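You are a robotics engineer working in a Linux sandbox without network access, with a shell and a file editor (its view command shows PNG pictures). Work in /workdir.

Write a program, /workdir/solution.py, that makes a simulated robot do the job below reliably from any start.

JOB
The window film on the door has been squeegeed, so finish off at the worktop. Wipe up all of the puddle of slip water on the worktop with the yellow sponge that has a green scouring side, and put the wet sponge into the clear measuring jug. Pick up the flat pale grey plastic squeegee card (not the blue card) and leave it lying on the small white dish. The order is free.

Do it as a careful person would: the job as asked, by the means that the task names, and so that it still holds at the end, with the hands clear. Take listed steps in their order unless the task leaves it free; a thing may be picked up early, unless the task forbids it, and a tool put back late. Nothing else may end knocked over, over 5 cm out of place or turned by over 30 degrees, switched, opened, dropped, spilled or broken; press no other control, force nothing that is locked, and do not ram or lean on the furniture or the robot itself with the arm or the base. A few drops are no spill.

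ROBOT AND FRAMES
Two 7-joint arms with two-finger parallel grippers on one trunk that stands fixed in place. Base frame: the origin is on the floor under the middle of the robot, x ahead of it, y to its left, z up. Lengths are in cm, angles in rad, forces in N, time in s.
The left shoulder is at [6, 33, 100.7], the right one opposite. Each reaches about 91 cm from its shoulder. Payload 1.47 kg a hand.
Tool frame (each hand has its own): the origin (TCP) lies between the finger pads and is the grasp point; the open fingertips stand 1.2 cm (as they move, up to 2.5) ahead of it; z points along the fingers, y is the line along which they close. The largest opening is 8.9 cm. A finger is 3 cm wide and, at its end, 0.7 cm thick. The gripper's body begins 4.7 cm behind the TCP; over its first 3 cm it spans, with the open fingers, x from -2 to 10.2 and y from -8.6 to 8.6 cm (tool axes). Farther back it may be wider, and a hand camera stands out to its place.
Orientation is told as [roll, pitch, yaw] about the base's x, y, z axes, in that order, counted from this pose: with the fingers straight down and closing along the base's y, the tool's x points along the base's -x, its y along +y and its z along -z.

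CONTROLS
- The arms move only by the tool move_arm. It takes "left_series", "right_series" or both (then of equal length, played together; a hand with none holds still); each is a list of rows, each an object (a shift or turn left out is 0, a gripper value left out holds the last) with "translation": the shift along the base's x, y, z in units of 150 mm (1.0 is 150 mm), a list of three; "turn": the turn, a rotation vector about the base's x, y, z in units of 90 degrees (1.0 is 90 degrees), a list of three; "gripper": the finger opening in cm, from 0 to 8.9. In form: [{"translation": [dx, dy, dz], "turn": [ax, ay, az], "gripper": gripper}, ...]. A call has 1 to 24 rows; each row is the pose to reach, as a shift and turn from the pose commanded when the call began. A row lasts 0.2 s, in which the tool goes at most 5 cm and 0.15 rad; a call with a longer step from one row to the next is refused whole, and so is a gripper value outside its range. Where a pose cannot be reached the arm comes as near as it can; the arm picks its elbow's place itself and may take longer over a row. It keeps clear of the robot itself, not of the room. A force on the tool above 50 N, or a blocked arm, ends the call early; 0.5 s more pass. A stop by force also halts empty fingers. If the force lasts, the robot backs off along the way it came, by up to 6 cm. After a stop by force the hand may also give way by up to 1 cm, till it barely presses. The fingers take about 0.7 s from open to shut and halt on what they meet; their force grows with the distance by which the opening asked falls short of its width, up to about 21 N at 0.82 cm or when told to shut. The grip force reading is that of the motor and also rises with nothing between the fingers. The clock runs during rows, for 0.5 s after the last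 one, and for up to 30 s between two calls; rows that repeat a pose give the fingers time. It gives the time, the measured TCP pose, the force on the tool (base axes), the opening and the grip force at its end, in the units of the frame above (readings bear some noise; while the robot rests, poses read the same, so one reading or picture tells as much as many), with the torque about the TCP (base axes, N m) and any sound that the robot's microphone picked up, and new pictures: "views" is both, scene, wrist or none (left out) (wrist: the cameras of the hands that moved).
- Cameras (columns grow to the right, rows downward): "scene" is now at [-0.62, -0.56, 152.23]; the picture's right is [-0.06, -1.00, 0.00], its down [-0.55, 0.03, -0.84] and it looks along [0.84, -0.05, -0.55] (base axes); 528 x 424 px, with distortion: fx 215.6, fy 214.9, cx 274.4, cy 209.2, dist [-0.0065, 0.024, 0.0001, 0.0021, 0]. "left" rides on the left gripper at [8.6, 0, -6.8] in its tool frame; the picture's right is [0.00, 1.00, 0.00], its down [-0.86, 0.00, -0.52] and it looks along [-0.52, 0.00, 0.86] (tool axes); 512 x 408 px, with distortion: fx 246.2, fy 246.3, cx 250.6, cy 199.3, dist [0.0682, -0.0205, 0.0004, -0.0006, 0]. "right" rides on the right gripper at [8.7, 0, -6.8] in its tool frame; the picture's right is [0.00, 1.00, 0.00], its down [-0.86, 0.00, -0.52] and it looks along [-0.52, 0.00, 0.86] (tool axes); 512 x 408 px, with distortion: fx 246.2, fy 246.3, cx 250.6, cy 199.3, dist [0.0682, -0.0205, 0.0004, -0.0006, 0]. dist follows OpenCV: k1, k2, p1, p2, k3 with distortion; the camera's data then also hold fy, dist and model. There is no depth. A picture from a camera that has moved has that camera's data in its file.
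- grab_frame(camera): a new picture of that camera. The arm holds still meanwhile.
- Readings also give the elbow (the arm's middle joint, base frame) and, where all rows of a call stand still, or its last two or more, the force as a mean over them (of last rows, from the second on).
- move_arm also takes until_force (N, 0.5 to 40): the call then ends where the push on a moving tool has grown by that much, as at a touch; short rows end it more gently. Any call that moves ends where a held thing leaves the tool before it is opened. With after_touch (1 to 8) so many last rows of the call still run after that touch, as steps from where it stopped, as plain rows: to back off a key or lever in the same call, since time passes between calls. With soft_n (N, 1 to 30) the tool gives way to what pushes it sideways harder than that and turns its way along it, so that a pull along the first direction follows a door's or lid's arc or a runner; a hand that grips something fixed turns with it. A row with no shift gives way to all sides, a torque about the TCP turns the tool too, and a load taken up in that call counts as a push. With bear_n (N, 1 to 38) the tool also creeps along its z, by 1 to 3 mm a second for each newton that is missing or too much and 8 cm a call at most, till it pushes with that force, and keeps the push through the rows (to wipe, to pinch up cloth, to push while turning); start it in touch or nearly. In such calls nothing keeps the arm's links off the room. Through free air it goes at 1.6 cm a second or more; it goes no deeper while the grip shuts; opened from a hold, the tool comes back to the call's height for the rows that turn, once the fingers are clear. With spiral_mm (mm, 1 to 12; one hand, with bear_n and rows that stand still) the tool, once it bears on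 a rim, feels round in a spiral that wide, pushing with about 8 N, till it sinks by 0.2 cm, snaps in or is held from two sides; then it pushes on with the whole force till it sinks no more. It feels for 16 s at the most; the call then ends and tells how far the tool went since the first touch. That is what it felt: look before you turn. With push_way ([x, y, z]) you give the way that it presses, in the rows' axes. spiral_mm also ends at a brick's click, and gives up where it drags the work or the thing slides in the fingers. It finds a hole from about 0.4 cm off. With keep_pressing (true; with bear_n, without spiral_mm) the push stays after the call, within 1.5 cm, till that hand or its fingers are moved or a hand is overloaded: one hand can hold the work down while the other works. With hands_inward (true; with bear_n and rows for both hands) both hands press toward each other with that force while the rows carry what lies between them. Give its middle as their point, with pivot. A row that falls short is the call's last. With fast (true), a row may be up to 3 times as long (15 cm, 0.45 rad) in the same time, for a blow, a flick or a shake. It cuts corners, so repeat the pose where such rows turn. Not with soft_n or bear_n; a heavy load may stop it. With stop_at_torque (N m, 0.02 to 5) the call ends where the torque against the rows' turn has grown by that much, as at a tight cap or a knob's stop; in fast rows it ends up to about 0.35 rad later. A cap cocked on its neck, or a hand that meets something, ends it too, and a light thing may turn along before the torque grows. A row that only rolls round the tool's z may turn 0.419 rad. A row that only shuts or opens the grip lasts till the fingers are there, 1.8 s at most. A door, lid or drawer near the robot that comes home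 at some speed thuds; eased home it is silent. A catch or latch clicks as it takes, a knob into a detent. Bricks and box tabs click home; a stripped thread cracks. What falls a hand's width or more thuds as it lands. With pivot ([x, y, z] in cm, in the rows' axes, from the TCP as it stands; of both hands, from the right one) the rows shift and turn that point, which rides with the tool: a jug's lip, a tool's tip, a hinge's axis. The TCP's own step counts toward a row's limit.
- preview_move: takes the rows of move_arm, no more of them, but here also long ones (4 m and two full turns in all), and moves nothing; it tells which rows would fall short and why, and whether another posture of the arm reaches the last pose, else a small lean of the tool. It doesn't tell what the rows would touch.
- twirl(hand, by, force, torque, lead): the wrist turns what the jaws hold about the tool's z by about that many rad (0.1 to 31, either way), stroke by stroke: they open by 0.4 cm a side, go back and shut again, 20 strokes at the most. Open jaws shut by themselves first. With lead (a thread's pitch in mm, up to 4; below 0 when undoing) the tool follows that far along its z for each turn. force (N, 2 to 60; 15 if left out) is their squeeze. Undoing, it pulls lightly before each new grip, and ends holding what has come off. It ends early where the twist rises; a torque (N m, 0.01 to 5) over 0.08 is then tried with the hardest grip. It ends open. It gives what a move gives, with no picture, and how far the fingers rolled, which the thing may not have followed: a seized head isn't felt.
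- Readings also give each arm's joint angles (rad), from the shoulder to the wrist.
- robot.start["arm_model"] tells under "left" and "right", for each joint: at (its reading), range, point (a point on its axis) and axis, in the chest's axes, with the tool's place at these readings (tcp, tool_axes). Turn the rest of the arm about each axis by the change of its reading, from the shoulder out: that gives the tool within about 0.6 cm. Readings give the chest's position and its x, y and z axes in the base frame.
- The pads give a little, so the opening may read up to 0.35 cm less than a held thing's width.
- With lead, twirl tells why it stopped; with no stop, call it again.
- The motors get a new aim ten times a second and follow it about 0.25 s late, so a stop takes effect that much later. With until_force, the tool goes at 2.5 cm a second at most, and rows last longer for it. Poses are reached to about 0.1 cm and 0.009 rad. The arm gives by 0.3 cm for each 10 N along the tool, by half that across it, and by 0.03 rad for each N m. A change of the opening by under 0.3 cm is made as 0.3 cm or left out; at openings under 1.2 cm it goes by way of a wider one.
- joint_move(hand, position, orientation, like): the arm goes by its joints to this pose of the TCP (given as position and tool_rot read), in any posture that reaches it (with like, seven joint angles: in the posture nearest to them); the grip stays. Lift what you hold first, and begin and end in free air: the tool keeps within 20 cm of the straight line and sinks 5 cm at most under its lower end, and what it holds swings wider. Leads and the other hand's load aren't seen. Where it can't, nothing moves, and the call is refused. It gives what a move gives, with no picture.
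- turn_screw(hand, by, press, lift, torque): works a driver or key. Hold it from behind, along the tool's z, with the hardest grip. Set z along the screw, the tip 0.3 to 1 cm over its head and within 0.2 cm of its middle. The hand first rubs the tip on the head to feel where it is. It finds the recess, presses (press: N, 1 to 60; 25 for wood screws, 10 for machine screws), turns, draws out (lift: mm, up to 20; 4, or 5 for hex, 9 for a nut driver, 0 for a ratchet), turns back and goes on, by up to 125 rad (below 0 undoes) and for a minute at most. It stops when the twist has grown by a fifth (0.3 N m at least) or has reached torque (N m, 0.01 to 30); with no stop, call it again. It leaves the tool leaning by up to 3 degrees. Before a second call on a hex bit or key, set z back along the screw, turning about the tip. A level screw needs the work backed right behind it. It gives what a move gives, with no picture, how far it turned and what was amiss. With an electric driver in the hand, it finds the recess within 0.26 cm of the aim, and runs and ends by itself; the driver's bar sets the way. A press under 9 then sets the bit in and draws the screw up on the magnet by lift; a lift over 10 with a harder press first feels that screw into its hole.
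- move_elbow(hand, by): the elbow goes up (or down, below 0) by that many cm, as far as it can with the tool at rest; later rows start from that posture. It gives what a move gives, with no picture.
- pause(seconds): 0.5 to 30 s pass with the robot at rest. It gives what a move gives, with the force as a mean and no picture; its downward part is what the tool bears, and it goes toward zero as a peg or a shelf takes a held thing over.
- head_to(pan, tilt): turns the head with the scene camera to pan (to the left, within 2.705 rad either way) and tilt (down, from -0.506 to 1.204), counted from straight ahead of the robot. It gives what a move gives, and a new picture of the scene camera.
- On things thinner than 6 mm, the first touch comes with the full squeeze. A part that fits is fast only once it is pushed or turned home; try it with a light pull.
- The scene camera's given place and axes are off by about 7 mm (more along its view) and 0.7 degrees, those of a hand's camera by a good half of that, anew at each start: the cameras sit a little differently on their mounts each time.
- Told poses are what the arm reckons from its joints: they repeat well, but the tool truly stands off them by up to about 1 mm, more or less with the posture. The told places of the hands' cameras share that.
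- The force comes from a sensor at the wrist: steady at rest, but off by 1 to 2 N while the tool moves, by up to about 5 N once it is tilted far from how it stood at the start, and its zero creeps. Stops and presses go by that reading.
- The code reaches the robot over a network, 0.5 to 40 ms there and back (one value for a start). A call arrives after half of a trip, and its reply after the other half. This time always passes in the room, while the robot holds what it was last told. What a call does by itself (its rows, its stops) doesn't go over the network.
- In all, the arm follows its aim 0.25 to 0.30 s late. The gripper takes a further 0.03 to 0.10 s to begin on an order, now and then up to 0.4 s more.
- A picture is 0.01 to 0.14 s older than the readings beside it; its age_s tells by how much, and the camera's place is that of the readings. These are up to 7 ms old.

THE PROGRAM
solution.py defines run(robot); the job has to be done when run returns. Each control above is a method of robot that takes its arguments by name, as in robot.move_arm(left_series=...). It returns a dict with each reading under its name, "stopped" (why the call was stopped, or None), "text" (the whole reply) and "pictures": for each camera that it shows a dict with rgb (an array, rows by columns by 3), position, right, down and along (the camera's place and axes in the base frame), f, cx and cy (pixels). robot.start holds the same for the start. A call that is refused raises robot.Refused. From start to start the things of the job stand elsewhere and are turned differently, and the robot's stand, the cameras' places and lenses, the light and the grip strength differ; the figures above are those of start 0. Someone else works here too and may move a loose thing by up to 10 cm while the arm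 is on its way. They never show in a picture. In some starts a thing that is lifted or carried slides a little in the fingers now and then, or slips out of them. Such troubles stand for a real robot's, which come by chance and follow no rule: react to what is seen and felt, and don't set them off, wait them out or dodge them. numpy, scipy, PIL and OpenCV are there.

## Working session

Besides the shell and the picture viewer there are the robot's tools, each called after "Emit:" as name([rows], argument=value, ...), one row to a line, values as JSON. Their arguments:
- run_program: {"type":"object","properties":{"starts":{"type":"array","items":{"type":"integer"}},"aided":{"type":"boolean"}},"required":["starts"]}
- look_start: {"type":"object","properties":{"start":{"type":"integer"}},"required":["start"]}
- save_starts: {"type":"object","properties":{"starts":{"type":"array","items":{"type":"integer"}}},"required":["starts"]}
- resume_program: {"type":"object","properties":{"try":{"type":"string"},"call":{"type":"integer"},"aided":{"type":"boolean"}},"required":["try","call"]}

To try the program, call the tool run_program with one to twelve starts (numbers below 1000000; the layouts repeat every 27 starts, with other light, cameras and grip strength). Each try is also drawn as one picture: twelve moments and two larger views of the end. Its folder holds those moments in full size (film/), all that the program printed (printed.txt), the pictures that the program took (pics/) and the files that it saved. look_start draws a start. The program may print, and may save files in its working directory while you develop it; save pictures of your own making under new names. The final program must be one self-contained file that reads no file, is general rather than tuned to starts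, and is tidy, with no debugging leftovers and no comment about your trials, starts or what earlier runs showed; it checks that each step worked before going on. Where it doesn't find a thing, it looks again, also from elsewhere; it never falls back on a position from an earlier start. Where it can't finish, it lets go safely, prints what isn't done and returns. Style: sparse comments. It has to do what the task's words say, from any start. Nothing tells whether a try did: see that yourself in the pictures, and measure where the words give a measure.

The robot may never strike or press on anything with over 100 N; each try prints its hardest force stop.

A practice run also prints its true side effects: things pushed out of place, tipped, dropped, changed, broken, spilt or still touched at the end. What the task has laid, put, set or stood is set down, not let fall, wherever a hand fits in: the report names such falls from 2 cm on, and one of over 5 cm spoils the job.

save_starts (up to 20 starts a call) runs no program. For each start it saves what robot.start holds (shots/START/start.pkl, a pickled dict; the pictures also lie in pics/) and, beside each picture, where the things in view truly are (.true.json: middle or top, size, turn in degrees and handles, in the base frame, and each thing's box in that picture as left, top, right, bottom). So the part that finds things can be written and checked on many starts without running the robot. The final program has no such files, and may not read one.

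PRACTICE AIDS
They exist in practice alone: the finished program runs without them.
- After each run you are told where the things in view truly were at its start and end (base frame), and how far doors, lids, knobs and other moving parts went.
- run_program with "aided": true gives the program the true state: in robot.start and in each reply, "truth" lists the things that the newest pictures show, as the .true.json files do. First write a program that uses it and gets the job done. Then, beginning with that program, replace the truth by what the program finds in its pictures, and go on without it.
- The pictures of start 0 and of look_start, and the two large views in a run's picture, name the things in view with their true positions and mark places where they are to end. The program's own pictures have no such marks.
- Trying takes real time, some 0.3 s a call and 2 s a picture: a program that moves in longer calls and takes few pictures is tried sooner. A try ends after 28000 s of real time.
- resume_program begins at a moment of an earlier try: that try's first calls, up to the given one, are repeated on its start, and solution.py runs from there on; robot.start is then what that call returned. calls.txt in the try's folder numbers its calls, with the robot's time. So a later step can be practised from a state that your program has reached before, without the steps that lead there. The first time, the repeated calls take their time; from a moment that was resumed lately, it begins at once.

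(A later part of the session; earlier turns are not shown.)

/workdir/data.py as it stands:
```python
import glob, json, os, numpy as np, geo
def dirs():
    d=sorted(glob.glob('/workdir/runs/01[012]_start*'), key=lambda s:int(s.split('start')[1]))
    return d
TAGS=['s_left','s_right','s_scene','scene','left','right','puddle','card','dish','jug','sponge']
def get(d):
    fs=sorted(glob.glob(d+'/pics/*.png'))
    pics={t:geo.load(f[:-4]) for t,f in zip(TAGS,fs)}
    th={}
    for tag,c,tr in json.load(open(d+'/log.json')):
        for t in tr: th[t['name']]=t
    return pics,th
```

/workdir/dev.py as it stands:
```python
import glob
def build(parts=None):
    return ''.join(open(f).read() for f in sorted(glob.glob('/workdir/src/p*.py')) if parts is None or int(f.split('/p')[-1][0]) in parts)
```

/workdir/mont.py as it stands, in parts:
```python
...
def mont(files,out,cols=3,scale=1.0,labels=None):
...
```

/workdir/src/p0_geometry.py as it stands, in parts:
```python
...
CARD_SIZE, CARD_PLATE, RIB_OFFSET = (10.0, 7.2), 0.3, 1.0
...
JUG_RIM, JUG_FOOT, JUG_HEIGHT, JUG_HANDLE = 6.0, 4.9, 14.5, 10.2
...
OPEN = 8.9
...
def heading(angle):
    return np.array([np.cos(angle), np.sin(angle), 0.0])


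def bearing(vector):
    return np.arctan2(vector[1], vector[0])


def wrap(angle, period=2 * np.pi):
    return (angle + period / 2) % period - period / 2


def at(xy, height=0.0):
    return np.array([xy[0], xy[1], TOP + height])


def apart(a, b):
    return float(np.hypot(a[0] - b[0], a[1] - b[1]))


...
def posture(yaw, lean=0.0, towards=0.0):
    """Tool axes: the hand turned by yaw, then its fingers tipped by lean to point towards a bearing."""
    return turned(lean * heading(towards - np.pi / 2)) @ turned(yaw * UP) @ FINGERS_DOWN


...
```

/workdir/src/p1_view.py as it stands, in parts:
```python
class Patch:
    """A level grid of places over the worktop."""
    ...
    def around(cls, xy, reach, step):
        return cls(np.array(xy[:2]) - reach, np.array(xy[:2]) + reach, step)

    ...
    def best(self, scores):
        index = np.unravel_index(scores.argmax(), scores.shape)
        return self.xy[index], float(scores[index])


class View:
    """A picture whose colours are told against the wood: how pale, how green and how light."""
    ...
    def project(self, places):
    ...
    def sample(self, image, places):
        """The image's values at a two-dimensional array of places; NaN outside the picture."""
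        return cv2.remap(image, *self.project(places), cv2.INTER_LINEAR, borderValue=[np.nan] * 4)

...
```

View /workdir/view/a.png

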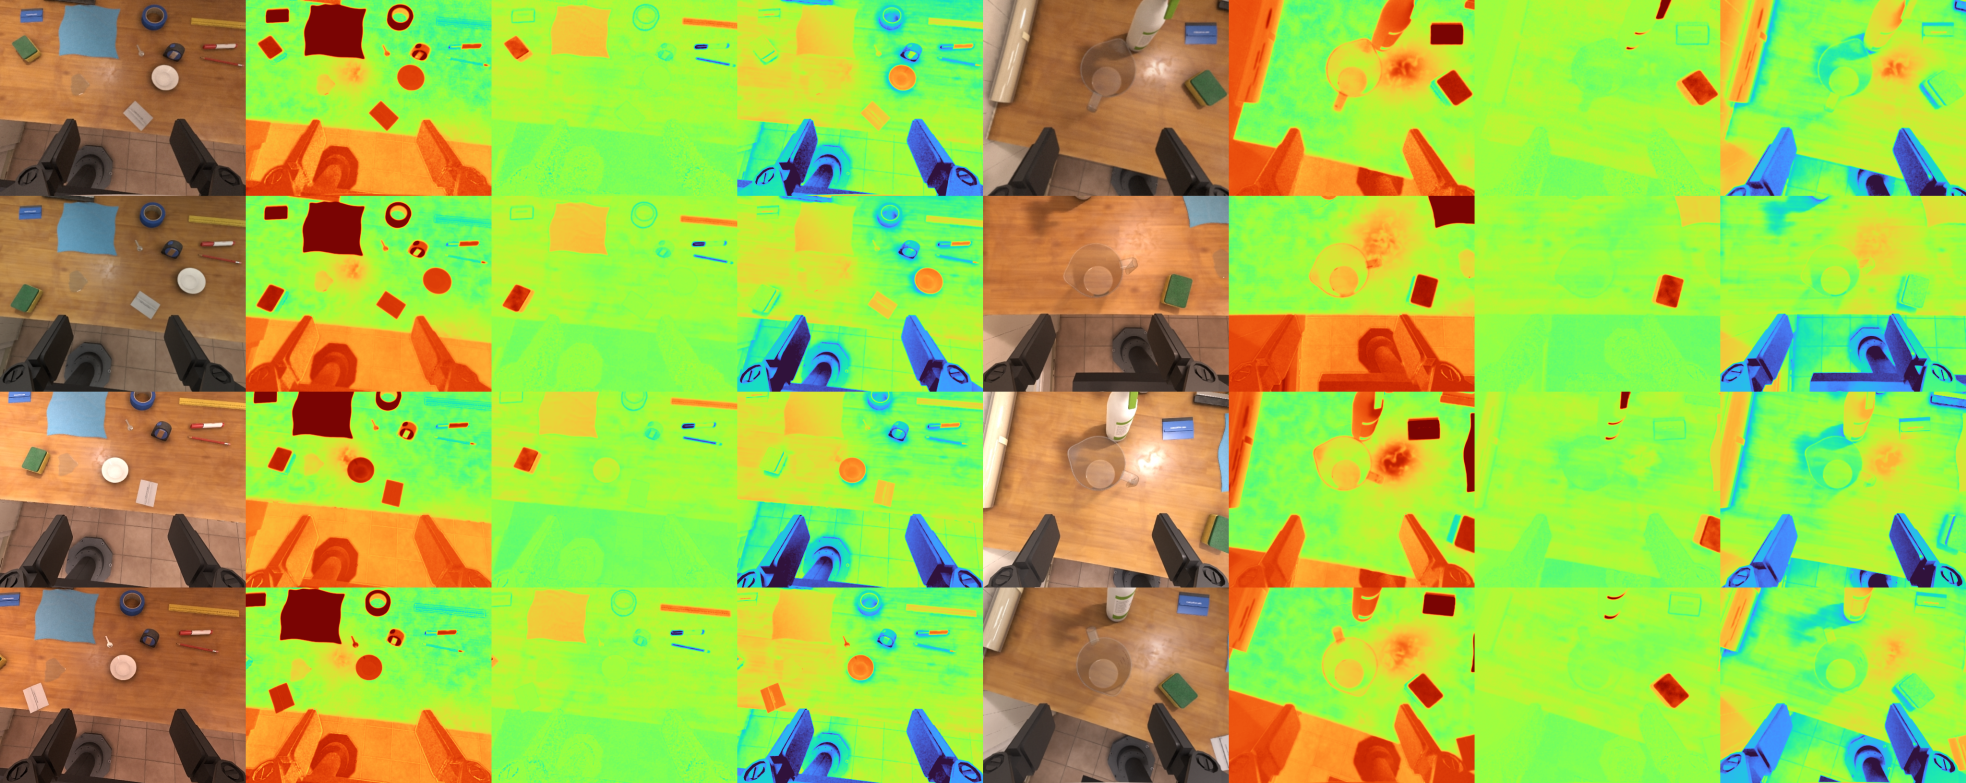

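```bash
cd /workdir && cat > src/p2_find.py <<'E'


@dataclass
class Thing:
    """Where a thing lies. Its yaw follows the long side, or the handle of the jug."""
    xy: np.ndarray
    yaw: float
    size: tuple
    score: float = 0.0


def between(values, low, high):
    return (values > low) & (values < high)


def is_pale(tones):
    return between(tones[..., 0], 0.5, 1.05) & (np.abs(tones[..., 1]) < 0.13) & (tones[..., 2] > -0.25)


def is_sponge(tones):
    return (tones[..., 1] > 0.17) & (tones[..., 0] < 0.45 + 2 * tones[..., 1])


def edge_field(plan, step, faint):
    """Edge directions as doubled angles; edges much stronger than `faint` all count alike."""
    smooth = cv2.GaussianBlur(plan, (0, 0), 0.16 / step)
    slopes = np.nan_to_num(np.gradient(smooth, step, axis=0) + 1j * np.gradient(smooth, step, axis=1))
    weights = np.array([1.0, 2.0, 0.7])
    return (slopes ** 2) @ weights / (np.abs(slopes) ** 2 @ weights + faint ** 2)


def face(size, yaw, step, is_round):
    """Kernels for the outline and the inside of a disc or a rectangle."""
    reach = np.ceil(np.hypot(*size[:2]) / 2 / step) + 2
    x, y = np.mgrid[-reach:reach + 1, -reach:reach + 1] * step
    spot = (x + 1j * y) * np.exp(-1j * yaw)
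    if is_round:
        out, normal = np.abs(spot) - size[0] / 2, np.exp(2j * np.angle(spot))
    else:
        along, across = np.abs(spot.real) - size[0] / 2, np.abs(spot.imag) - size[1] / 2
        out, normal = np.maximum(along, across), np.where(along > across, 1, -1)
    line, inside = np.exp(-(out / max(0.7 * step, 0.12)) ** 2), out < -0.3
    return line * normal * np.exp(2j * yaw) / line.sum(), inside / inside.sum()


def slide(image, kernel):
    return cv2.filter2D(image.astype(np.float32), -1, kernel.astype(np.float32), borderType=cv2.BORDER_CONSTANT)


def agreement(edges, outline):
    return np.maximum(slide(edges.real, outline.real) + slide(edges.imag, outline.imag), 0)


def find_face(view, patch, size, colour, is_round=False):
    """The best place for a level top face of this size and colour, size[2] above the worktop."""
    def search(patch, yaws):
        plan = view.plan(patch, size[2])
        edges, paint = edge_field(plan, patch.step, 0.15), colour(plan)
        found = []
        for yaw in [0.0] if is_round else yaws:
            outline, inside = face(size, yaw, patch.step, is_round)
            xy, score = patch.best(agreement(edges, outline) * slide(paint, inside))
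            found.append(Thing(xy, yaw, size, score))
        return max(found, key=lambda thing: thing.score)

    rough = search(patch, np.radians(np.arange(0, 180, 7.5)))
    return search(Patch.around(rough.xy, 8, 0.1), rough.yaw + np.radians(np.arange(-6, 7, 1.5)))
E
cat > t1.py <<'E'
import dev, data, mont, time
exec(dev.build())
BENCH=Patch((40,-72),(100,68),0.4)
for d in data.dirs():
    p,th=data.get(d); out=[]
    t0=time.time()
    for ts,n,size,col,rd in ((('right','card','jug'),'plastic card',(10,7.2,.3),is_pale,False),(('right','dish','jug'),'key dish',(11,11,2.3),is_pale,True),(('left','sponge','dish'),'sponge',(9,6,3.2),is_sponge,False)):
      for t in ts:
        v=View(p[t]); c=th[n]['centre']
        f=find_face(v,BENCH,size,col,rd)
        if n=='sponge':
            k=np.array(th[n]['corners'])[:,:2]; e=[k[1]-k[0],k[2]-k[1]]; yaw=bearing(max(e,key=np.linalg.norm))
        else: yaw=np.radians(th[n]['yaw'])
        out.append(f'{f.score:.2f} {apart(f.xy,c):4.1f}'+('' if rd else f' {np.degrees(wrap(f.yaw-yaw,np.pi)):3.0f}')+',')
      out.append('|')
    print(d[-2:],*out,round(time.time()-t0,1))
E
python3 t1.py
```

```text
27 0.93  0.4   0, 0.95  0.5   0, 0.26 80.5 -75, | 0.99  0.4, 0.99  0.5, 0.24 84.0, | 0.88  0.9   1, 0.90  0.7   1, 0.00 107.0 -51, | 2.1
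28 0.92  0.3  -1, 0.94  0.3  -1, 0.32 74.5  43, | 0.99  0.4, 0.98  0.4, 0.24 107.3, | 0.88  0.7   0, 0.89  0.4   0, 0.00 102.2  44, | 2.0
29 0.91  0.2   0, 0.94  0.1   0, 0.31 82.9 -30, | 0.98  0.1, 0.99  0.2, 0.20 104.7, | 0.89  0.1  -0, 0.89  0.1  -0, 0.00 101.3 -26, | 2.0
30 0.92  0.3   1, 0.95  0.1   1, 0.30 80.7 -17, | 0.99  0.2, 0.99  0.1, 0.23 104.4, | 0.89  0.4   0, 0.90  0.3   0, 0.00 98.0  84, | 1.9
31 0.91  0.2   0, 0.94  0.4   0, 0.19 78.9  60, | 0.98  0.2, 0.99  0.4, 0.10 97.8, | 0.89  0.4   0, 0.90  0.5   0, 0.00 102.5  14, | 2.0
32 0.93  0.6   0, 0.95  0.3   0, 0.30 103.2  29, | 0.99  0.5, 0.99  0.3, 0.23 119.6, | 0.88  0.5  -0, 0.90  0.3  -0, 0.00 92.8  10, | 1.9
33 0.93  0.0   0, 0.94  0.1   2, 0.26 72.8 -43, | 0.98  0.2, 0.98  0.1, 0.26 60.0, | 0.89  0.1  -0, 0.90  0.3   1, 0.00 97.0   6, | 2.0
34 0.91  0.3   0, 0.95  0.2   0, 0.34 88.1  87, | 0.99  0.3, 0.99  0.3, 0.17 100.1, | 0.88  0.3   1, 0.89  0.3   1, 0.00 107.0 -86, | 2.1
35 0.92  0.5   0, 0.91  0.4   0, 0.28 82.2 -39, | 0.99  0.1, 0.90  0.4, 0.21 108.6, | 0.88  0.4   1, 0.90  0.1   1, 0.00 118.6 -44, | 2.0
36 0.89  0.5   0, 0.95  0.3  -1, 0.93  1.0  -1, | 0.99  0.5, 0.99  0.4, 0.22 16.1, | 0.89  1.1   0, 0.89  0.4   0, 0.00 85.0  84, | 2.0
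37 0.93  0.1  -0, 0.95  0.1  -0, 0.28 95.5 -63, | 0.98  0.4, 0.99  0.1, 0.27 107.7, | 0.75  0.4  -1, 0.90  0.1   0, 0.00 88.1   6, | 2.0
38 0.93  0.6   0, 0.95  0.4  -1, 0.28 102.9  75, | 0.99  0.6, 0.99  0.4, 0.27 116.3, | 0.89  0.3   1, 0.90  0.2  -1, 0.00 99.8   4, | 1.9
39 0.91  0.7   0, 0.94  0.4   0, 0.92  1.1   0, | 0.98  0.5, 0.99  0.4, 0.28 20.1, | 0.84  1.0  -2, 0.90  0.6  -1, 0.00 91.3 -11, | 1.8
40 0.94  0.3  -0, 0.95  0.4  -0, 0.32 60.1 -32, | 0.99  0.4, 0.99  0.3, 0.16 84.0, | 0.89  0.7  -1, 0.90  0.6  -1, 0.00 112.9 -64, | 1.8
41 0.92  0.5  -0, 0.94  0.3  -0, 0.30 74.5 -35, | 0.99  0.4, 0.99  0.3, 0.30 99.5, | 0.89  0.3   0, 0.90  0.0   0, 0.00 96.7 -76, | 1.8
42 0.90  0.3   0, 0.90  0.1   0, 0.23 70.5 -63, | 0.99  0.3, 0.97  0.2, 0.24 115.9, | 0.88  0.3   0, 0.89  0.1  -1, 0.00 119.5 -90, | 2.1
43 0.92  0.4   0, 0.93  0.4   0, 0.31 76.8 -38, | 0.99  0.4, 0.98  0.4, 0.14 95.5, | 0.89  0.3  -0, 0.90  0.2  -0, 0.00 114.5 -29, | 2.2
44 0.91  0.7  -0, 0.93  0.5  -0, 0.40 75.9 -11, | 0.98  0.9, 0.98  0.6, 0.18 98.0, | 0.89  0.6   0, 0.88  0.6   0, 0.00 107.3  11, | 2.0
45 0.92  0.5  -1, 0.94  0.2  -1, 0.31 86.0 -86, | 0.99  0.5, 0.99  0.3, 0.15 95.4, | 0.90  0.8   1, 0.90  0.7   1, 0.00 97.8 -43, | 2.1
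46 0.92  0.3   1, 0.94  0.4   1, 0.31 85.6  56, | 0.99  0.2, 0.99  0.4, 0.29 107.3, | 0.89  1.3   0, 0.90  0.8   0, 0.00 101.6  29, | 2.0
47 0.90  0.8   1, 0.94  0.5   1, 0.32 71.4 -86, | 0.99  0.6, 0.99  0.4, 0.15 90.7, | 0.89  0.5   1, 0.90  0.5  -1, 0.00 101.1 -71, | 1.9
48 0.91  0.1   0, 0.95  0.1   0, 0.35 78.7  52, | 0.97  0.2, 0.98  0.3, 0.20 55.2, | 0.89  0.3  -2, 0.90  0.2  -2, 0.00 98.3 -14, | 1.7
49 0.92  0.7   0, 0.94  0.3   0, 0.35 95.1  -2, | 0.99  0.6, 0.98  0.4, 0.17 75.3, | 0.88  0.5  -1, 0.90  0.4   0, 0.06  3.7   3, | 1.9
50 0.94  0.5  -1, 0.95  0.4  -1, 0.28 90.9  22, | 0.99  0.3, 0.99  0.4, 0.30 101.7, | 0.88  0.1   1, 0.90  0.0  -1, 0.00 103.5  80, | 2.1
51 0.93  0.6  -1, 0.94  0.7  -1, 0.35 81.5 -77, | 0.98  1.0, 0.98  0.8, 0.60 97.0, | 0.89  0.1   2, 0.89  0.2   0, 0.00 98.9  -6, | 2.0
52 0.90  0.1  -1, 0.93  0.3  -1, 0.35 70.2  -2, | 0.98  0.4, 0.97  0.3, 0.15 90.8, | 0.88  1.2  -0, 0.90  0.9  -0, 0.00 110.7 -33, | 2.1
53 0.91  0.6   0, 0.94  0.3   0, 0.29 74.9 -90, | 0.98  0.5, 0.98  0.4, 0.27 87.7, | 0.88  0.4  -0, 0.90  0.2  -0, 0.00 108.1 -45, | 2.1
```

```bash
cd /workdir && python3 - <<'E'
import dev, data, mont, pickle
exec(dev.build())
ims=[]
R=posture(np.pi-0.1,0.75,-0.1); P=np.array([50,30,129.])
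for d in data.dirs()[:6]:
    p,th=data.get(d)
    v=View(p['left'])
    # tool frame from camera
    camR=np.array([[0,1,0],[-0.857,0,-0.515],[-0.515,0,0.857]])
    Rt=v.axes.T@camR; Pt=v.origin-Rt@np.array([8.6,0,-6.8])
    print(Pt.round(2), (R.T@v.axes.T).T.round(3)[2], (R.T@(v.origin-P)).round(2))
    im=cv2.resize(p['left']['rgb'][230:408,:,::-1],None,fx=1.8,fy=1.8,interpolation=cv2.INTER_CUBIC)
    im=np.clip(im.astype(float)*1.8,0,255).astype('u1')
    for s in (-1,1):
        pts=np.array([[[-1.5,s*4.44,-2],[-1.5,s*4.44,1.2],[-1.5,s*5.14,1.2],[1.5,s*5.14,1.2],[1.5,s*5.14,-2]],[[-1.5,s*4.44,1.2],[1.5,s*4.44,1.2],[1.5,s*5.14,1.2],[1.5,s*4.44,1.2],[1.5,s*4.44,-2]]])
        u,w=v.project(pts@Rt.T+Pt)
        for a,b in zip(u,w): cv2.polylines(im,[np.int32(np.c_[a+.5,b-230+.5]*1.8)],False,(0,255,0))
    ims.append(im)
mont.mont(ims,'view/a.png',2,1)
E
```

```text
[ 50.1   30.01 128.94] [-0.516  0.003  0.856] [ 8.64 -0.07 -6.67]
[ 50.12  30.03 128.96] [-0.518 -0.002  0.855] [ 8.68 -0.   -6.66]
[ 50.03  30.07 128.97] [-0.516 -0.001  0.857] [ 8.6  -0.06 -6.75]
[ 50.1   29.94 128.93] [-0.514  0.002  0.858] [ 8.62  0.03 -6.69]
[ 50.02  30.07 128.97] [-0.514 -0.003  0.858] [ 8.58 -0.04 -6.78]
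[ 49.97  30.02 128.96] [-0.517 -0.004  0.856] [ 8.56  0.03 -6.77]
```

View /workdir/view/a.png

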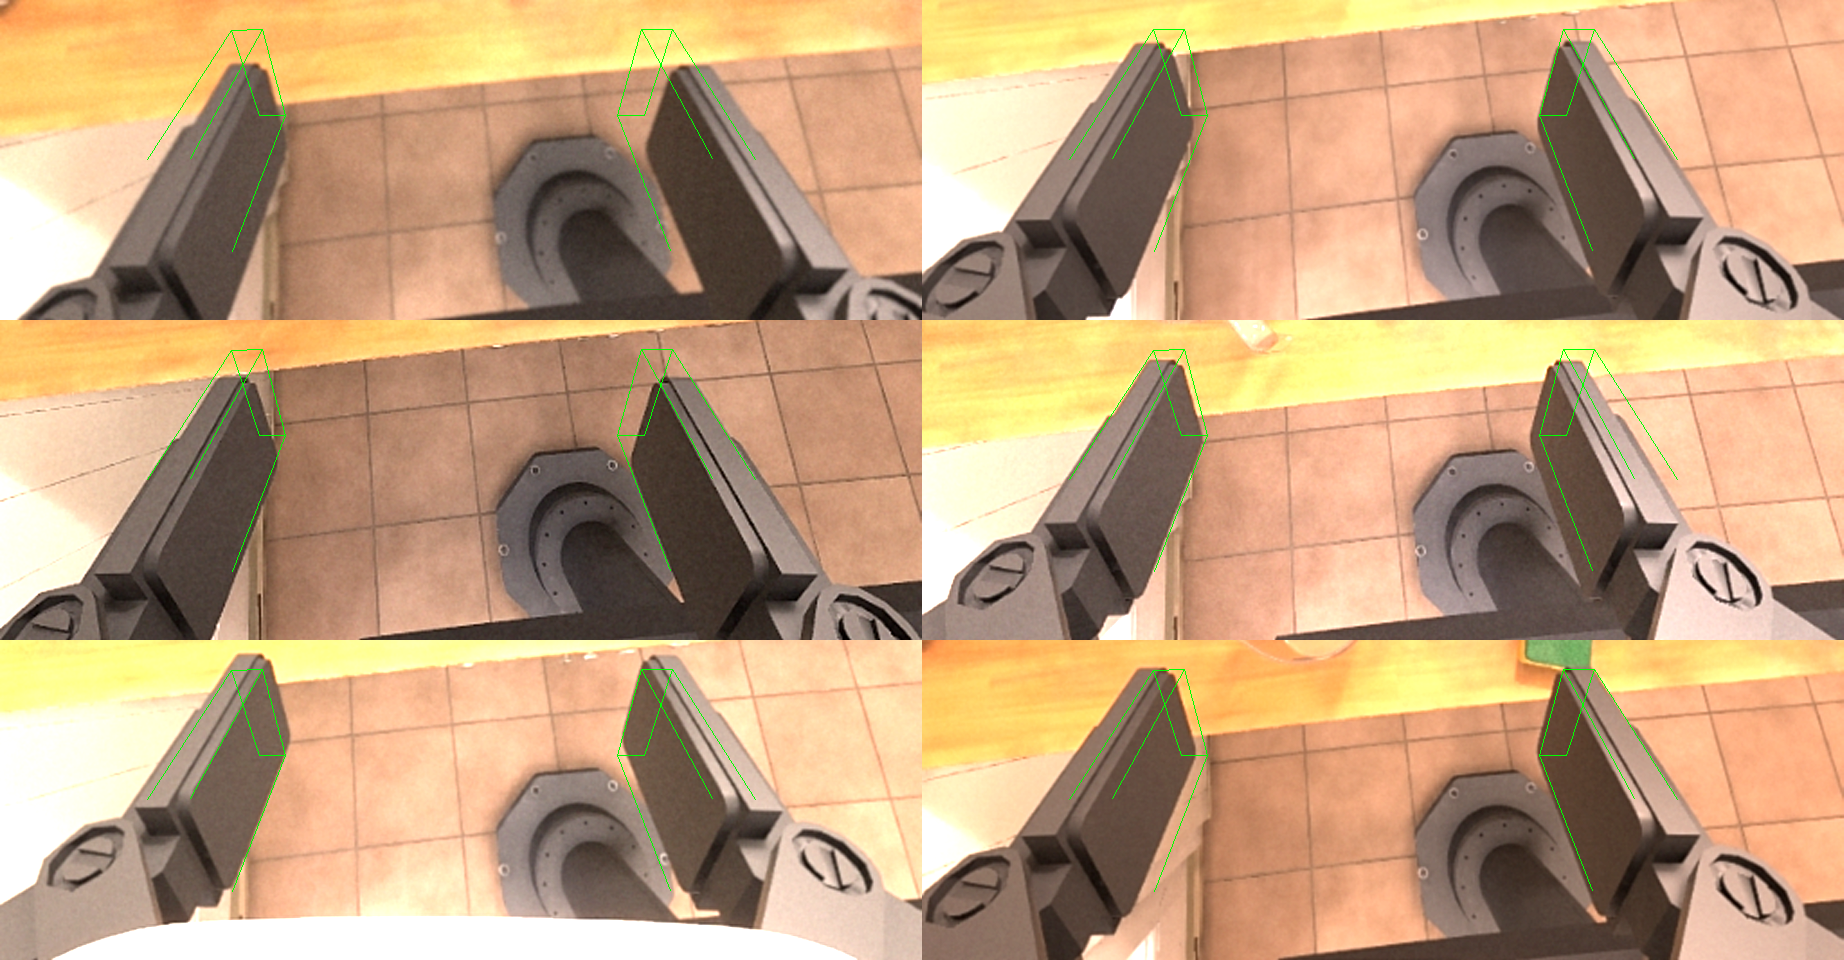

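```bash
cd /workdir && cat > t2.py <<'E'
import dev, data, mont, time
exec(dev.build())
def finger_outline(grow, w, tip, th):
    inner, outer = OPEN / 2 - grow, OPEN / 2 + th + grow
    corners = np.array([[-w, inner, -2.0], [-w, inner, tip], [w, inner, tip + grow], [w, outer, tip + grow], [w, outer, -1.0]])
    line = np.vstack([np.linspace(a, b, 8)[1:-1] for a, b in zip(corners, corners[1:])])
    return np.vstack([line, line * [1, -1, 1]])
def calib(v,Pt,Rt,w=1.4,tip=1.1,th=0.65):
    best=np.zeros(3)
    for step,spread in ((0.15,0.14),(0.03,0.07)):
        sh=best+np.mgrid[-8:9,-8:9,-8:9].reshape(3,-1).T*step
        o,i=(v.sample(v.tones,Pt+(finger_outline(g,w,tip,th)-sh[:,None])@Rt.T)[...,2] for g in (spread,-spread))
        s=np.tanh(np.nan_to_num(o-i)).mean(1)
        best=sh[s.argmax()]
    return best,s.max()
camR=np.array([[0,1,0],[-0.857,0,-0.515],[-0.515,0,0.857]])
def tool(v):
    Rt=v.axes.T@camR; return v.origin-Rt@np.array([8.6,0,-6.8]),Rt
import sys
par=[float(a) for a in sys.argv[1:]]
E0=[];E1=[];S=[]
for d in data.dirs():
    p,th=data.get(d); out=[]
    for h,items in (('right',(('card','plastic card',(10,7.2,.3),is_pale,False),('dish','key dish',(11,11,2.3),is_pale,True))),('left',(('sponge','sponge',(9,6,3.2),is_sponge,False),))):
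        cs=[]
        for t in ('s_'+h,h):
            v=View(p[t]); cs.append(calib(v,*tool(v),*par))
        sh=cs[1][0]; S.append(sh)
        out+= [cs[0][0].round(2),cs[1][0].round(2),round(cs[1][1],2)]
        for t,n,size,col,rd in items:
            v=View(p[t]); c=np.array(th[n]['centre']); Rt=tool(v)[1]
            f0=find_face(v,Patch.around(c,10,.4),size,col,rd)
            v.origin+=Rt@sh
            f=find_face(v,Patch.around(c,10,.4),size,col,rd)
            E0.append(f0.xy-c[:2]);E1.append(f.xy-c[:2])
    if d[-1] in '05': print(d[-2:],*out)
E0=np.array(E0);E1=np.array(E1)
print('shift',np.mean(S,0),np.std(S,0))
for E in (E0,E1): print(E.mean(0),E.std(0),np.linalg.norm(E,axis=1).max())
E
python3 t2.py 1.4 1.1 0.65; python3 t2.py 1.3 1.1 0.6 | tail -3;  python3 t2.py 1.5 1.2 0.7 | tail -3
```

```text
30 [-0.36  0.12  0.63] [-0.21  0.09  0.51] 0.51 [ 0.27  0.21 -0.15] [ 0.39  0.21 -0.27] 0.37
35 [ 0.75 -0.21 -0.57] [ 0.75 -0.21 -0.57] 0.48 [ 0.21  0.   -0.48] [ 0.24  0.03 -0.54] 0.34
40 [-0.03 -0.24  0.21] [-0.03 -0.24  0.21] 0.52 [-0.54  0.21  0.09] [-0.45  0.18  0.  ] 0.4
45 [-0.03  0.15 -0.24] [-0.03  0.15 -0.27] 0.48 [-0.57  0.03 -0.09] [-0.45  0.03 -0.21] 0.38
50 [0.12 0.27 0.51] [0.09 0.3  0.54] 0.49 [-0.24  0.21  0.21] [-0.12  0.21  0.09] 0.39
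shift [-0.00666667  0.03388889  0.03388889] [0.31977423 0.21284159 0.40886209]
[-0.02469136  0.04320988] [0.30933256 0.24238439] 0.8602325267041948
[-0.01604938  0.02469136] [0.10938299 0.09626464] 0.3162277660169031
shift [0.19611111 0.03333333 0.00388889] [0.29443239 0.21226294 0.41888926]
[-0.02469136  0.04320988] [0.30933256 0.24238439] 0.8602325267041948
[0.15185185 0.01234568] [0.15243789 0.1010839 ] 0.5000000000000853
shift [0.00666667 0.03333333 0.19722222] [0.33289972 0.2200505  0.41695731]
[-0.02469136  0.04320988] [0.30933256 0.24238439] 0.8602325267041948
[0.07160494 0.01851852] [0.09967177 0.09951873] 0.36055512754650804
```

```bash
cd /workdir && cat >> src/p1_view.py <<'E'

    def mount_error(self, place, axes):
        """How far the hand's camera sits off its told place (camera axes), judged by the open fingers."""
        def outline(grow):
            inner, outer = OPEN / 2 - grow, OPEN / 2 + 0.65 + grow
            corners = [[-1.4, inner, -2], [-1.4, inner, 1.1], [1.4, inner, 1.1 + grow],
                       [1.4, outer, 1.1 + grow], [1.4, outer, -1]]
            line = np.vstack([np.linspace(a, b, 8)[1:-1] for a, b in zip(corners, corners[1:])])
            return place + np.vstack([line, line * [1, -1, 1]]) @ axes.T

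        error = np.zeros(3)
        for step, spread in ((0.18, 0.14), (0.03, 0.07)):
            trials = error + np.mgrid[-8:9, -8:9, -8:9].reshape(3, -1).T * step
            beside, on = (self.sample(self.tones, outline(g) - trials[:, None])[..., 2] for g in (spread, -spread))
            contrast = np.tanh(np.nan_to_num(beside - on)).mean(axis=1)
            error = trials[contrast.argmax()]
        return self.axes @ error if contrast.max() > 0.2 else np.zeros(3)
E
cat >> data.py <<'E'
camR=np.array([[0,1,0],[-0.857,0,-0.515],[-0.515,0,0.857]])
def views(d,View):
    p,th=get(d); V={t:View(c) for t,c in p.items()}
    for h,ts in (('left',('s_left','left','jug','sponge')),('right',('s_right','right','puddle','card','dish'))):
        v=V[h]; Rt=v.axes.T@camR
        e=v.mount_error(v.origin-Rt@np.array([8.6,0,-6.8]),Rt)
        for t in ts: V[t].origin=V[t].origin+e@V[t].axes
    j=th['measuring jug']; a=np.radians(j['yaw'])
    j['axis']=np.array(j['centre'][:2])-1.35*np.array([np.cos(a),np.sin(a)])
    return V,th,p
E
python3 - <<'E'
import dev, data, mont, time
exec(dev.build())
ims=[]
for d in data.dirs()[::2][:12]:
    V,th,p=data.views(d,View); j=th['measuring jug']
    P=Patch.around(j['axis'],12,0.1)
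    for t,h in (('jug',14.4),('jug',0.4),('left',14.4)):
        T=np.nan_to_num(V[t].plan(P,h))
        im=np.clip(np.dstack([60+T[...,0]*300,128+T[...,2]*200,60+T[...,0]*300]),0,255).astype('u1')
        for a in np.arange(0,6.28,.4):
            r=60 if h>5 else 46
            cv2.circle(im,(int(120+r*np.cos(a)),int(120+r*np.sin(a))),1,(0,0,255),-1)
        a=np.radians(j['yaw']); cv2.circle(im,(int(120+102*np.sin(a)),int(120+102*np.cos(a))),2,(0,0,255),-1)
        ims.append(im)
mont.mont(ims,'view/a.png',9,0.88)
E
```

```text
(no output)
```

View /workdir/view/a.png

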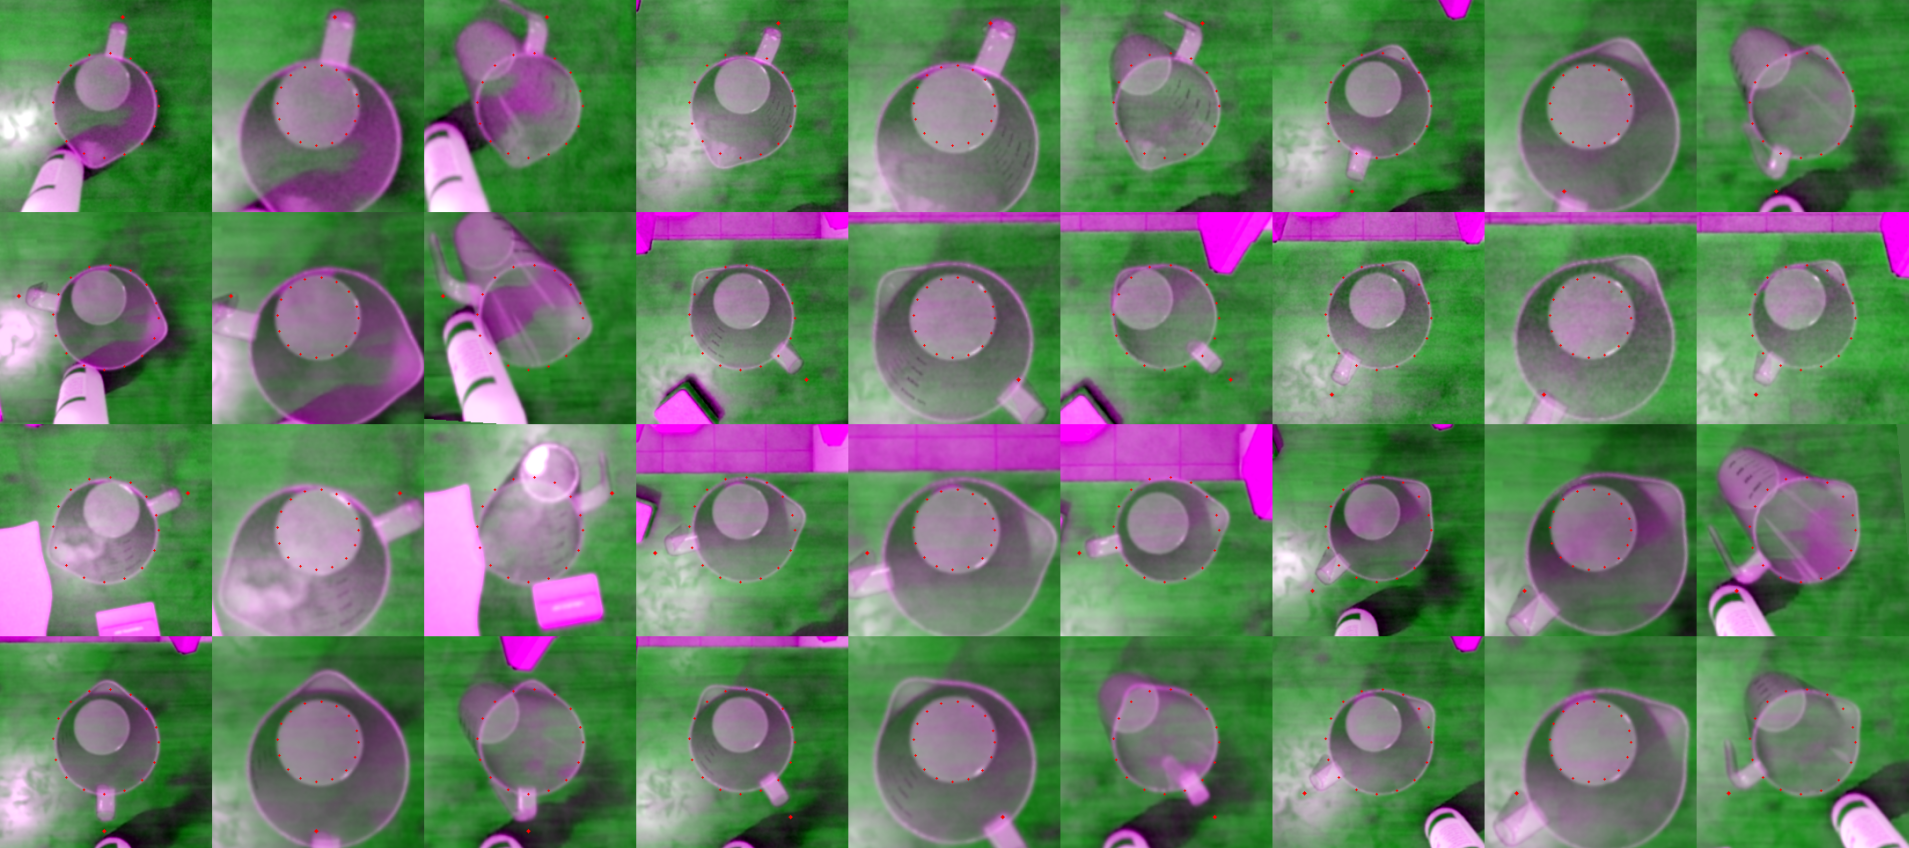

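```bash
cd /workdir && cat >> src/p2_find.py <<'E'


def find_rib(view, card):
    """The middle of the rib that runs along the card, to one side of its middle."""
    along, across = heading(card.yaw), heading(card.yaw + np.pi / 2)

    def relief(side):
        offsets = side * RIB_OFFSET + np.linspace(-0.8, 0.8, 17)
        places = at(card.xy, card.size[2] + 0.2) + offsets[:, None, None] * across
        light = view.sample(view.tones, places + np.r_[-4.4:-3.3:0.2, 3.4:4.5:0.2][:, None] * along)[..., 2]
        return np.abs(np.diff(np.median(np.nan_to_num(light), axis=1), 2)).sum()

    left, right = relief(1), relief(-1)
    return card.xy + (RIB_OFFSET if left > right else -RIB_OFFSET) * across[:2], max(left, right) / (min(left, right) + 1e-6)


def find_jug(views, patch):
    """The clear jug shows as two faint rings, its rim and its floor."""
    def ring(patch, radius, height):
        outline, _ = face((2 * radius,) * 2, 0.0, patch.step, True)
        return sum(agreement(edge_field(view.plan(patch, height), patch.step, 0.08), outline) for view in views)

    def search(patch):
        rim, floor = ring(patch, JUG_RIM - 0.15, JUG_HEIGHT - 0.1), ring(patch, JUG_FOOT - 0.1, 0.5)
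        return patch.best(np.sqrt(rim * floor) / len(views))

    xy, score = search(Patch.around(search(patch)[0], 8, 0.1))
    yaws = np.radians(np.arange(0, 360, 5))
    bar = np.exp(1j * yaws)[:, None] * np.linspace(JUG_RIM + 1.2, JUG_HANDLE - 1, 8)
    contrast = 0
    for view in views:
        spots = [bar + 1j * side * np.exp(1j * yaws)[:, None] for side in (0, 1.8, -1.8)]
        on, left, right = (view.sample(view.tones, at(xy, 12.3) + np.dstack([s.real, s.imag, 0 * s.real]))[..., 0]
                           for s in spots)
        contrast += np.clip(np.nan_to_num(on - np.minimum(left, right)), -0.1, 0.2).mean(axis=1) + np.clip(np.nan_to_num(on - np.maximum(left, right)), -0.1, 0.2).mean(axis=1)
    return Thing(xy, yaws[contrast.argmax()], (2 * JUG_RIM, 2 * JUG_RIM, JUG_HEIGHT), score), contrast
E
cat > t3.py <<'E'
import dev, data, mont, time
exec(dev.build())
BENCH=Patch((40,-72),(100,68),0.25)
for d in data.dirs():
    V,th,p=data.views(d,View); j=th['measuring jug']; out=[]
    for ts in (('left',),('jug',),('left','jug'),('dish',),('right',)):
        f,c=find_jug([V[t] for t in ts],BENCH)
        k=c.argmax(); far=np.abs(wrap(np.radians(np.arange(0,360,5))-f.yaw))>0.5
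        out.append(f'{f.score:.2f} {apart(f.xy,j["axis"]):4.1f}'+(f' {np.degrees(wrap(f.yaw-np.radians(j["yaw"]))):4.0f} {c.max():.2f}/{c[far].max():.2f} |' if ts[0] in ('left','jug') else ''))
    for t in ('right','card'):
        cd=find_face(V[t],Patch.around(th['plastic card']['centre'],9,.4),(10,7.2,.3),is_pale)
        r,q=find_rib(V[t],cd); out.append(f"{(r-cd.xy)@heading(np.radians(th['plastic card']['yaw']+90))[:2]:.0f} {q:.1f}")
    print(d[-2:],*out)
E
time python3 t3.py
```

```text
27 0.70  0.2   -4 0.40/0.23 | 0.79  0.1   -4 0.40/0.27 | 0.74  0.1   -4 0.80/0.30 | 0.23 88.5 0.30 91.4 1 7.2 1 9.8
28 0.74  0.5   -4 0.40/0.12 | 0.86  0.3   -4 0.40/0.12 | 0.78  0.4   -4 0.80/0.13 | 0.29 74.7 0.31 73.4 1 7.1 1 7.8
29 0.72  0.6   -1 0.40/0.24 | 0.80  0.5   -1 0.40/0.12 | 0.76  0.6   -1 0.80/0.29 | 0.28 78.6 0.33 76.5 1 2.9 1 4.0
30 0.65  0.5   -3 0.40/0.17 | 0.78  0.5    2 0.40/0.17 | 0.71  0.5    2 0.80/0.29 | 0.31 82.4 0.40 79.7 1 8.7 1 6.1
31 0.69  0.2    2 0.40/0.15 | 0.88  0.1    2 0.38/0.13 | 0.79  0.2    2 0.78/0.27 | 0.21 90.5 0.27 76.1 1 3.0 1 9.6
32 0.79  0.5    1 0.40/0.11 | 0.84  0.5    1 0.37/0.13 | 0.81  0.5    1 0.77/0.20 | 0.23 87.5 0.33 90.6 1 5.3 1 8.7
33 0.74  0.4    4 0.40/0.28 | 0.83  0.2   -1 0.25/0.25 | 0.77  0.3    4 0.58/0.45 | 0.27 72.8 0.38 73.0 1 8.9 1 11.0
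34 0.65  0.2   -2 0.40/0.21 | 0.78  0.2    3 0.40/0.21 | 0.72  0.2    3 0.80/0.41 | 0.26 76.5 0.37 78.0 1 6.6 1 6.1
35 0.78  0.3   -1 0.40/0.24 | 0.85  0.1   -1 0.40/0.17 | 0.80  0.2   -1 0.80/0.30 | 0.28 81.8 0.29 74.5 1 4.9 1 9.6
36 0.69  0.4    3 0.39/0.33 | 0.78  0.4   -2 0.40/0.21 | 0.74  0.4    3 0.79/0.48 | 0.23 51.7 0.36 50.3 1 12.3 1 13.6
37 0.82  0.4    1 0.39/0.10 | 0.85  0.3    1 0.35/0.08 | 0.83  0.4    1 0.75/0.15 | 0.24 80.9 0.30 70.8 1 6.5 1 6.3
38 0.64  0.3    3 0.40/0.29 | 0.87  0.2    3 0.38/0.13 | 0.74  0.3   -2 0.78/0.24 | 0.25 92.8 0.28 87.1 1 4.3 1 9.0
39 0.73  0.3   61 0.37/0.36 | 0.78  0.2   -4 0.40/0.10 | 0.75  0.2   -4 0.77/0.42 | 0.30 43.7 0.40 47.2 1 3.6 1 7.7
40 0.70  0.5   -2 0.40/0.16 | 0.88  0.3   -2 0.40/0.09 | 0.77  0.3   -2 0.79/0.26 | 0.31 79.0 0.36 78.3 1 12.5 1 8.7
41 0.85  0.4    0 0.40/0.17 | 0.83  0.4    0 0.32/0.12 | 0.83  0.4    0 0.70/0.25 | 0.28 73.0 0.34 72.4 1 2.2 1 4.1
42 0.65  0.2    1 0.39/0.21 | 0.76  0.1    1 0.40/0.26 | 0.70  0.1    1 0.79/0.42 | 0.25 81.2 0.29 75.8 1 5.1 1 11.0
43 0.74  0.7    2 0.40/0.24 | 0.86  0.5    2 0.38/0.15 | 0.78  0.5    2 0.73/0.23 | 0.32 88.3 0.45 88.0 1 5.3 1 7.4
44 0.67  0.4   -1 0.35/0.31 | 0.77  0.3   -1 0.40/0.18 | 0.72  0.3   -1 0.75/0.35 | 0.26 66.8 0.36 64.5 1 4.4 1 6.0
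45 0.71  0.4    1 0.40/0.30 | 0.89  0.3    1 0.40/0.16 | 0.80  0.4    1 0.80/0.32 | 0.28 89.3 0.28 89.5 1 9.4 1 6.5
46 0.62  0.5   -2 0.40/0.30 | 0.83  0.4   -2 0.40/0.22 | 0.72  0.4   -2 0.80/0.28 | 0.27 83.2 0.32 85.9 1 4.4 1 6.5
47 0.68  0.2   -3 0.40/0.16 | 0.88  0.3   -3 0.40/0.14 | 0.78  0.3   -3 0.80/0.28 | 0.27 89.4 0.26 67.8 1 5.4 1 7.9
48 0.72  0.1    2 0.39/0.18 | 0.83  0.2    2 0.40/0.15 | 0.77  0.2    2 0.79/0.26 | 0.27 51.7 0.32 52.3 1 2.4 1 2.8
49 0.68  0.5    0 0.39/0.19 | 0.83  0.4    5 0.37/0.13 | 0.74  0.4    5 0.76/0.23 | 0.28 53.5 0.35 76.6 1 5.2 1 6.1
50 0.63  0.2    0 0.40/0.23 | 0.80  0.2    0 0.40/0.15 | 0.71  0.1    0 0.80/0.35 | 0.26 74.4 0.29 49.8 1 7.8 1 9.8
51 0.63  0.7   -2 0.36/0.24 | 0.82  0.3   -2 0.40/0.25 | 0.69  0.5   -2 0.75/0.31 | 0.27 66.0 0.25 67.4 1 3.1 1 3.4
52 0.69  0.3   -4 0.40/0.17 | 0.88  0.3   -4 0.40/0.20 | 0.78  0.3   -4 0.80/0.26 | 0.27 88.7 0.31 85.8 1 4.3 1 8.5
53 0.64  0.3    0 0.40/0.22 | 0.82  0.4    0 0.34/0.13 | 0.73  0.3    5 0.75/0.30 | 0.30 62.4 0.44 63.5 1 6.7 1 5.5
real	0m26.808s
user	0m26.230s
sys	0m1.286s
```

```bash
cd /workdir && python3 - <<'E'
import dev, data, mont, time
exec(dev.build())
ims=[]
for d in [data.dirs()[i] for i in (1,4,6,9,13,22)]:
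    V,th,p=data.views(d,View)
    P=Patch((48,-24),(88,18),0.2)
    for t in ('left','right','puddle'):
        T=np.nan_to_num(V[t].plan(P,0))[::-1,::-1]
        for w in (T[...,0],T[...,2],T[...,0]-T[...,2]*0.8):
            ims.append(cv2.applyColorMap(np.clip(128+w*400,0,255).astype('u1'),cv2.COLORMAP_TURBO))
mont.mont(ims,'view/a.png',9,1)
E
```

```text
(no output)
```

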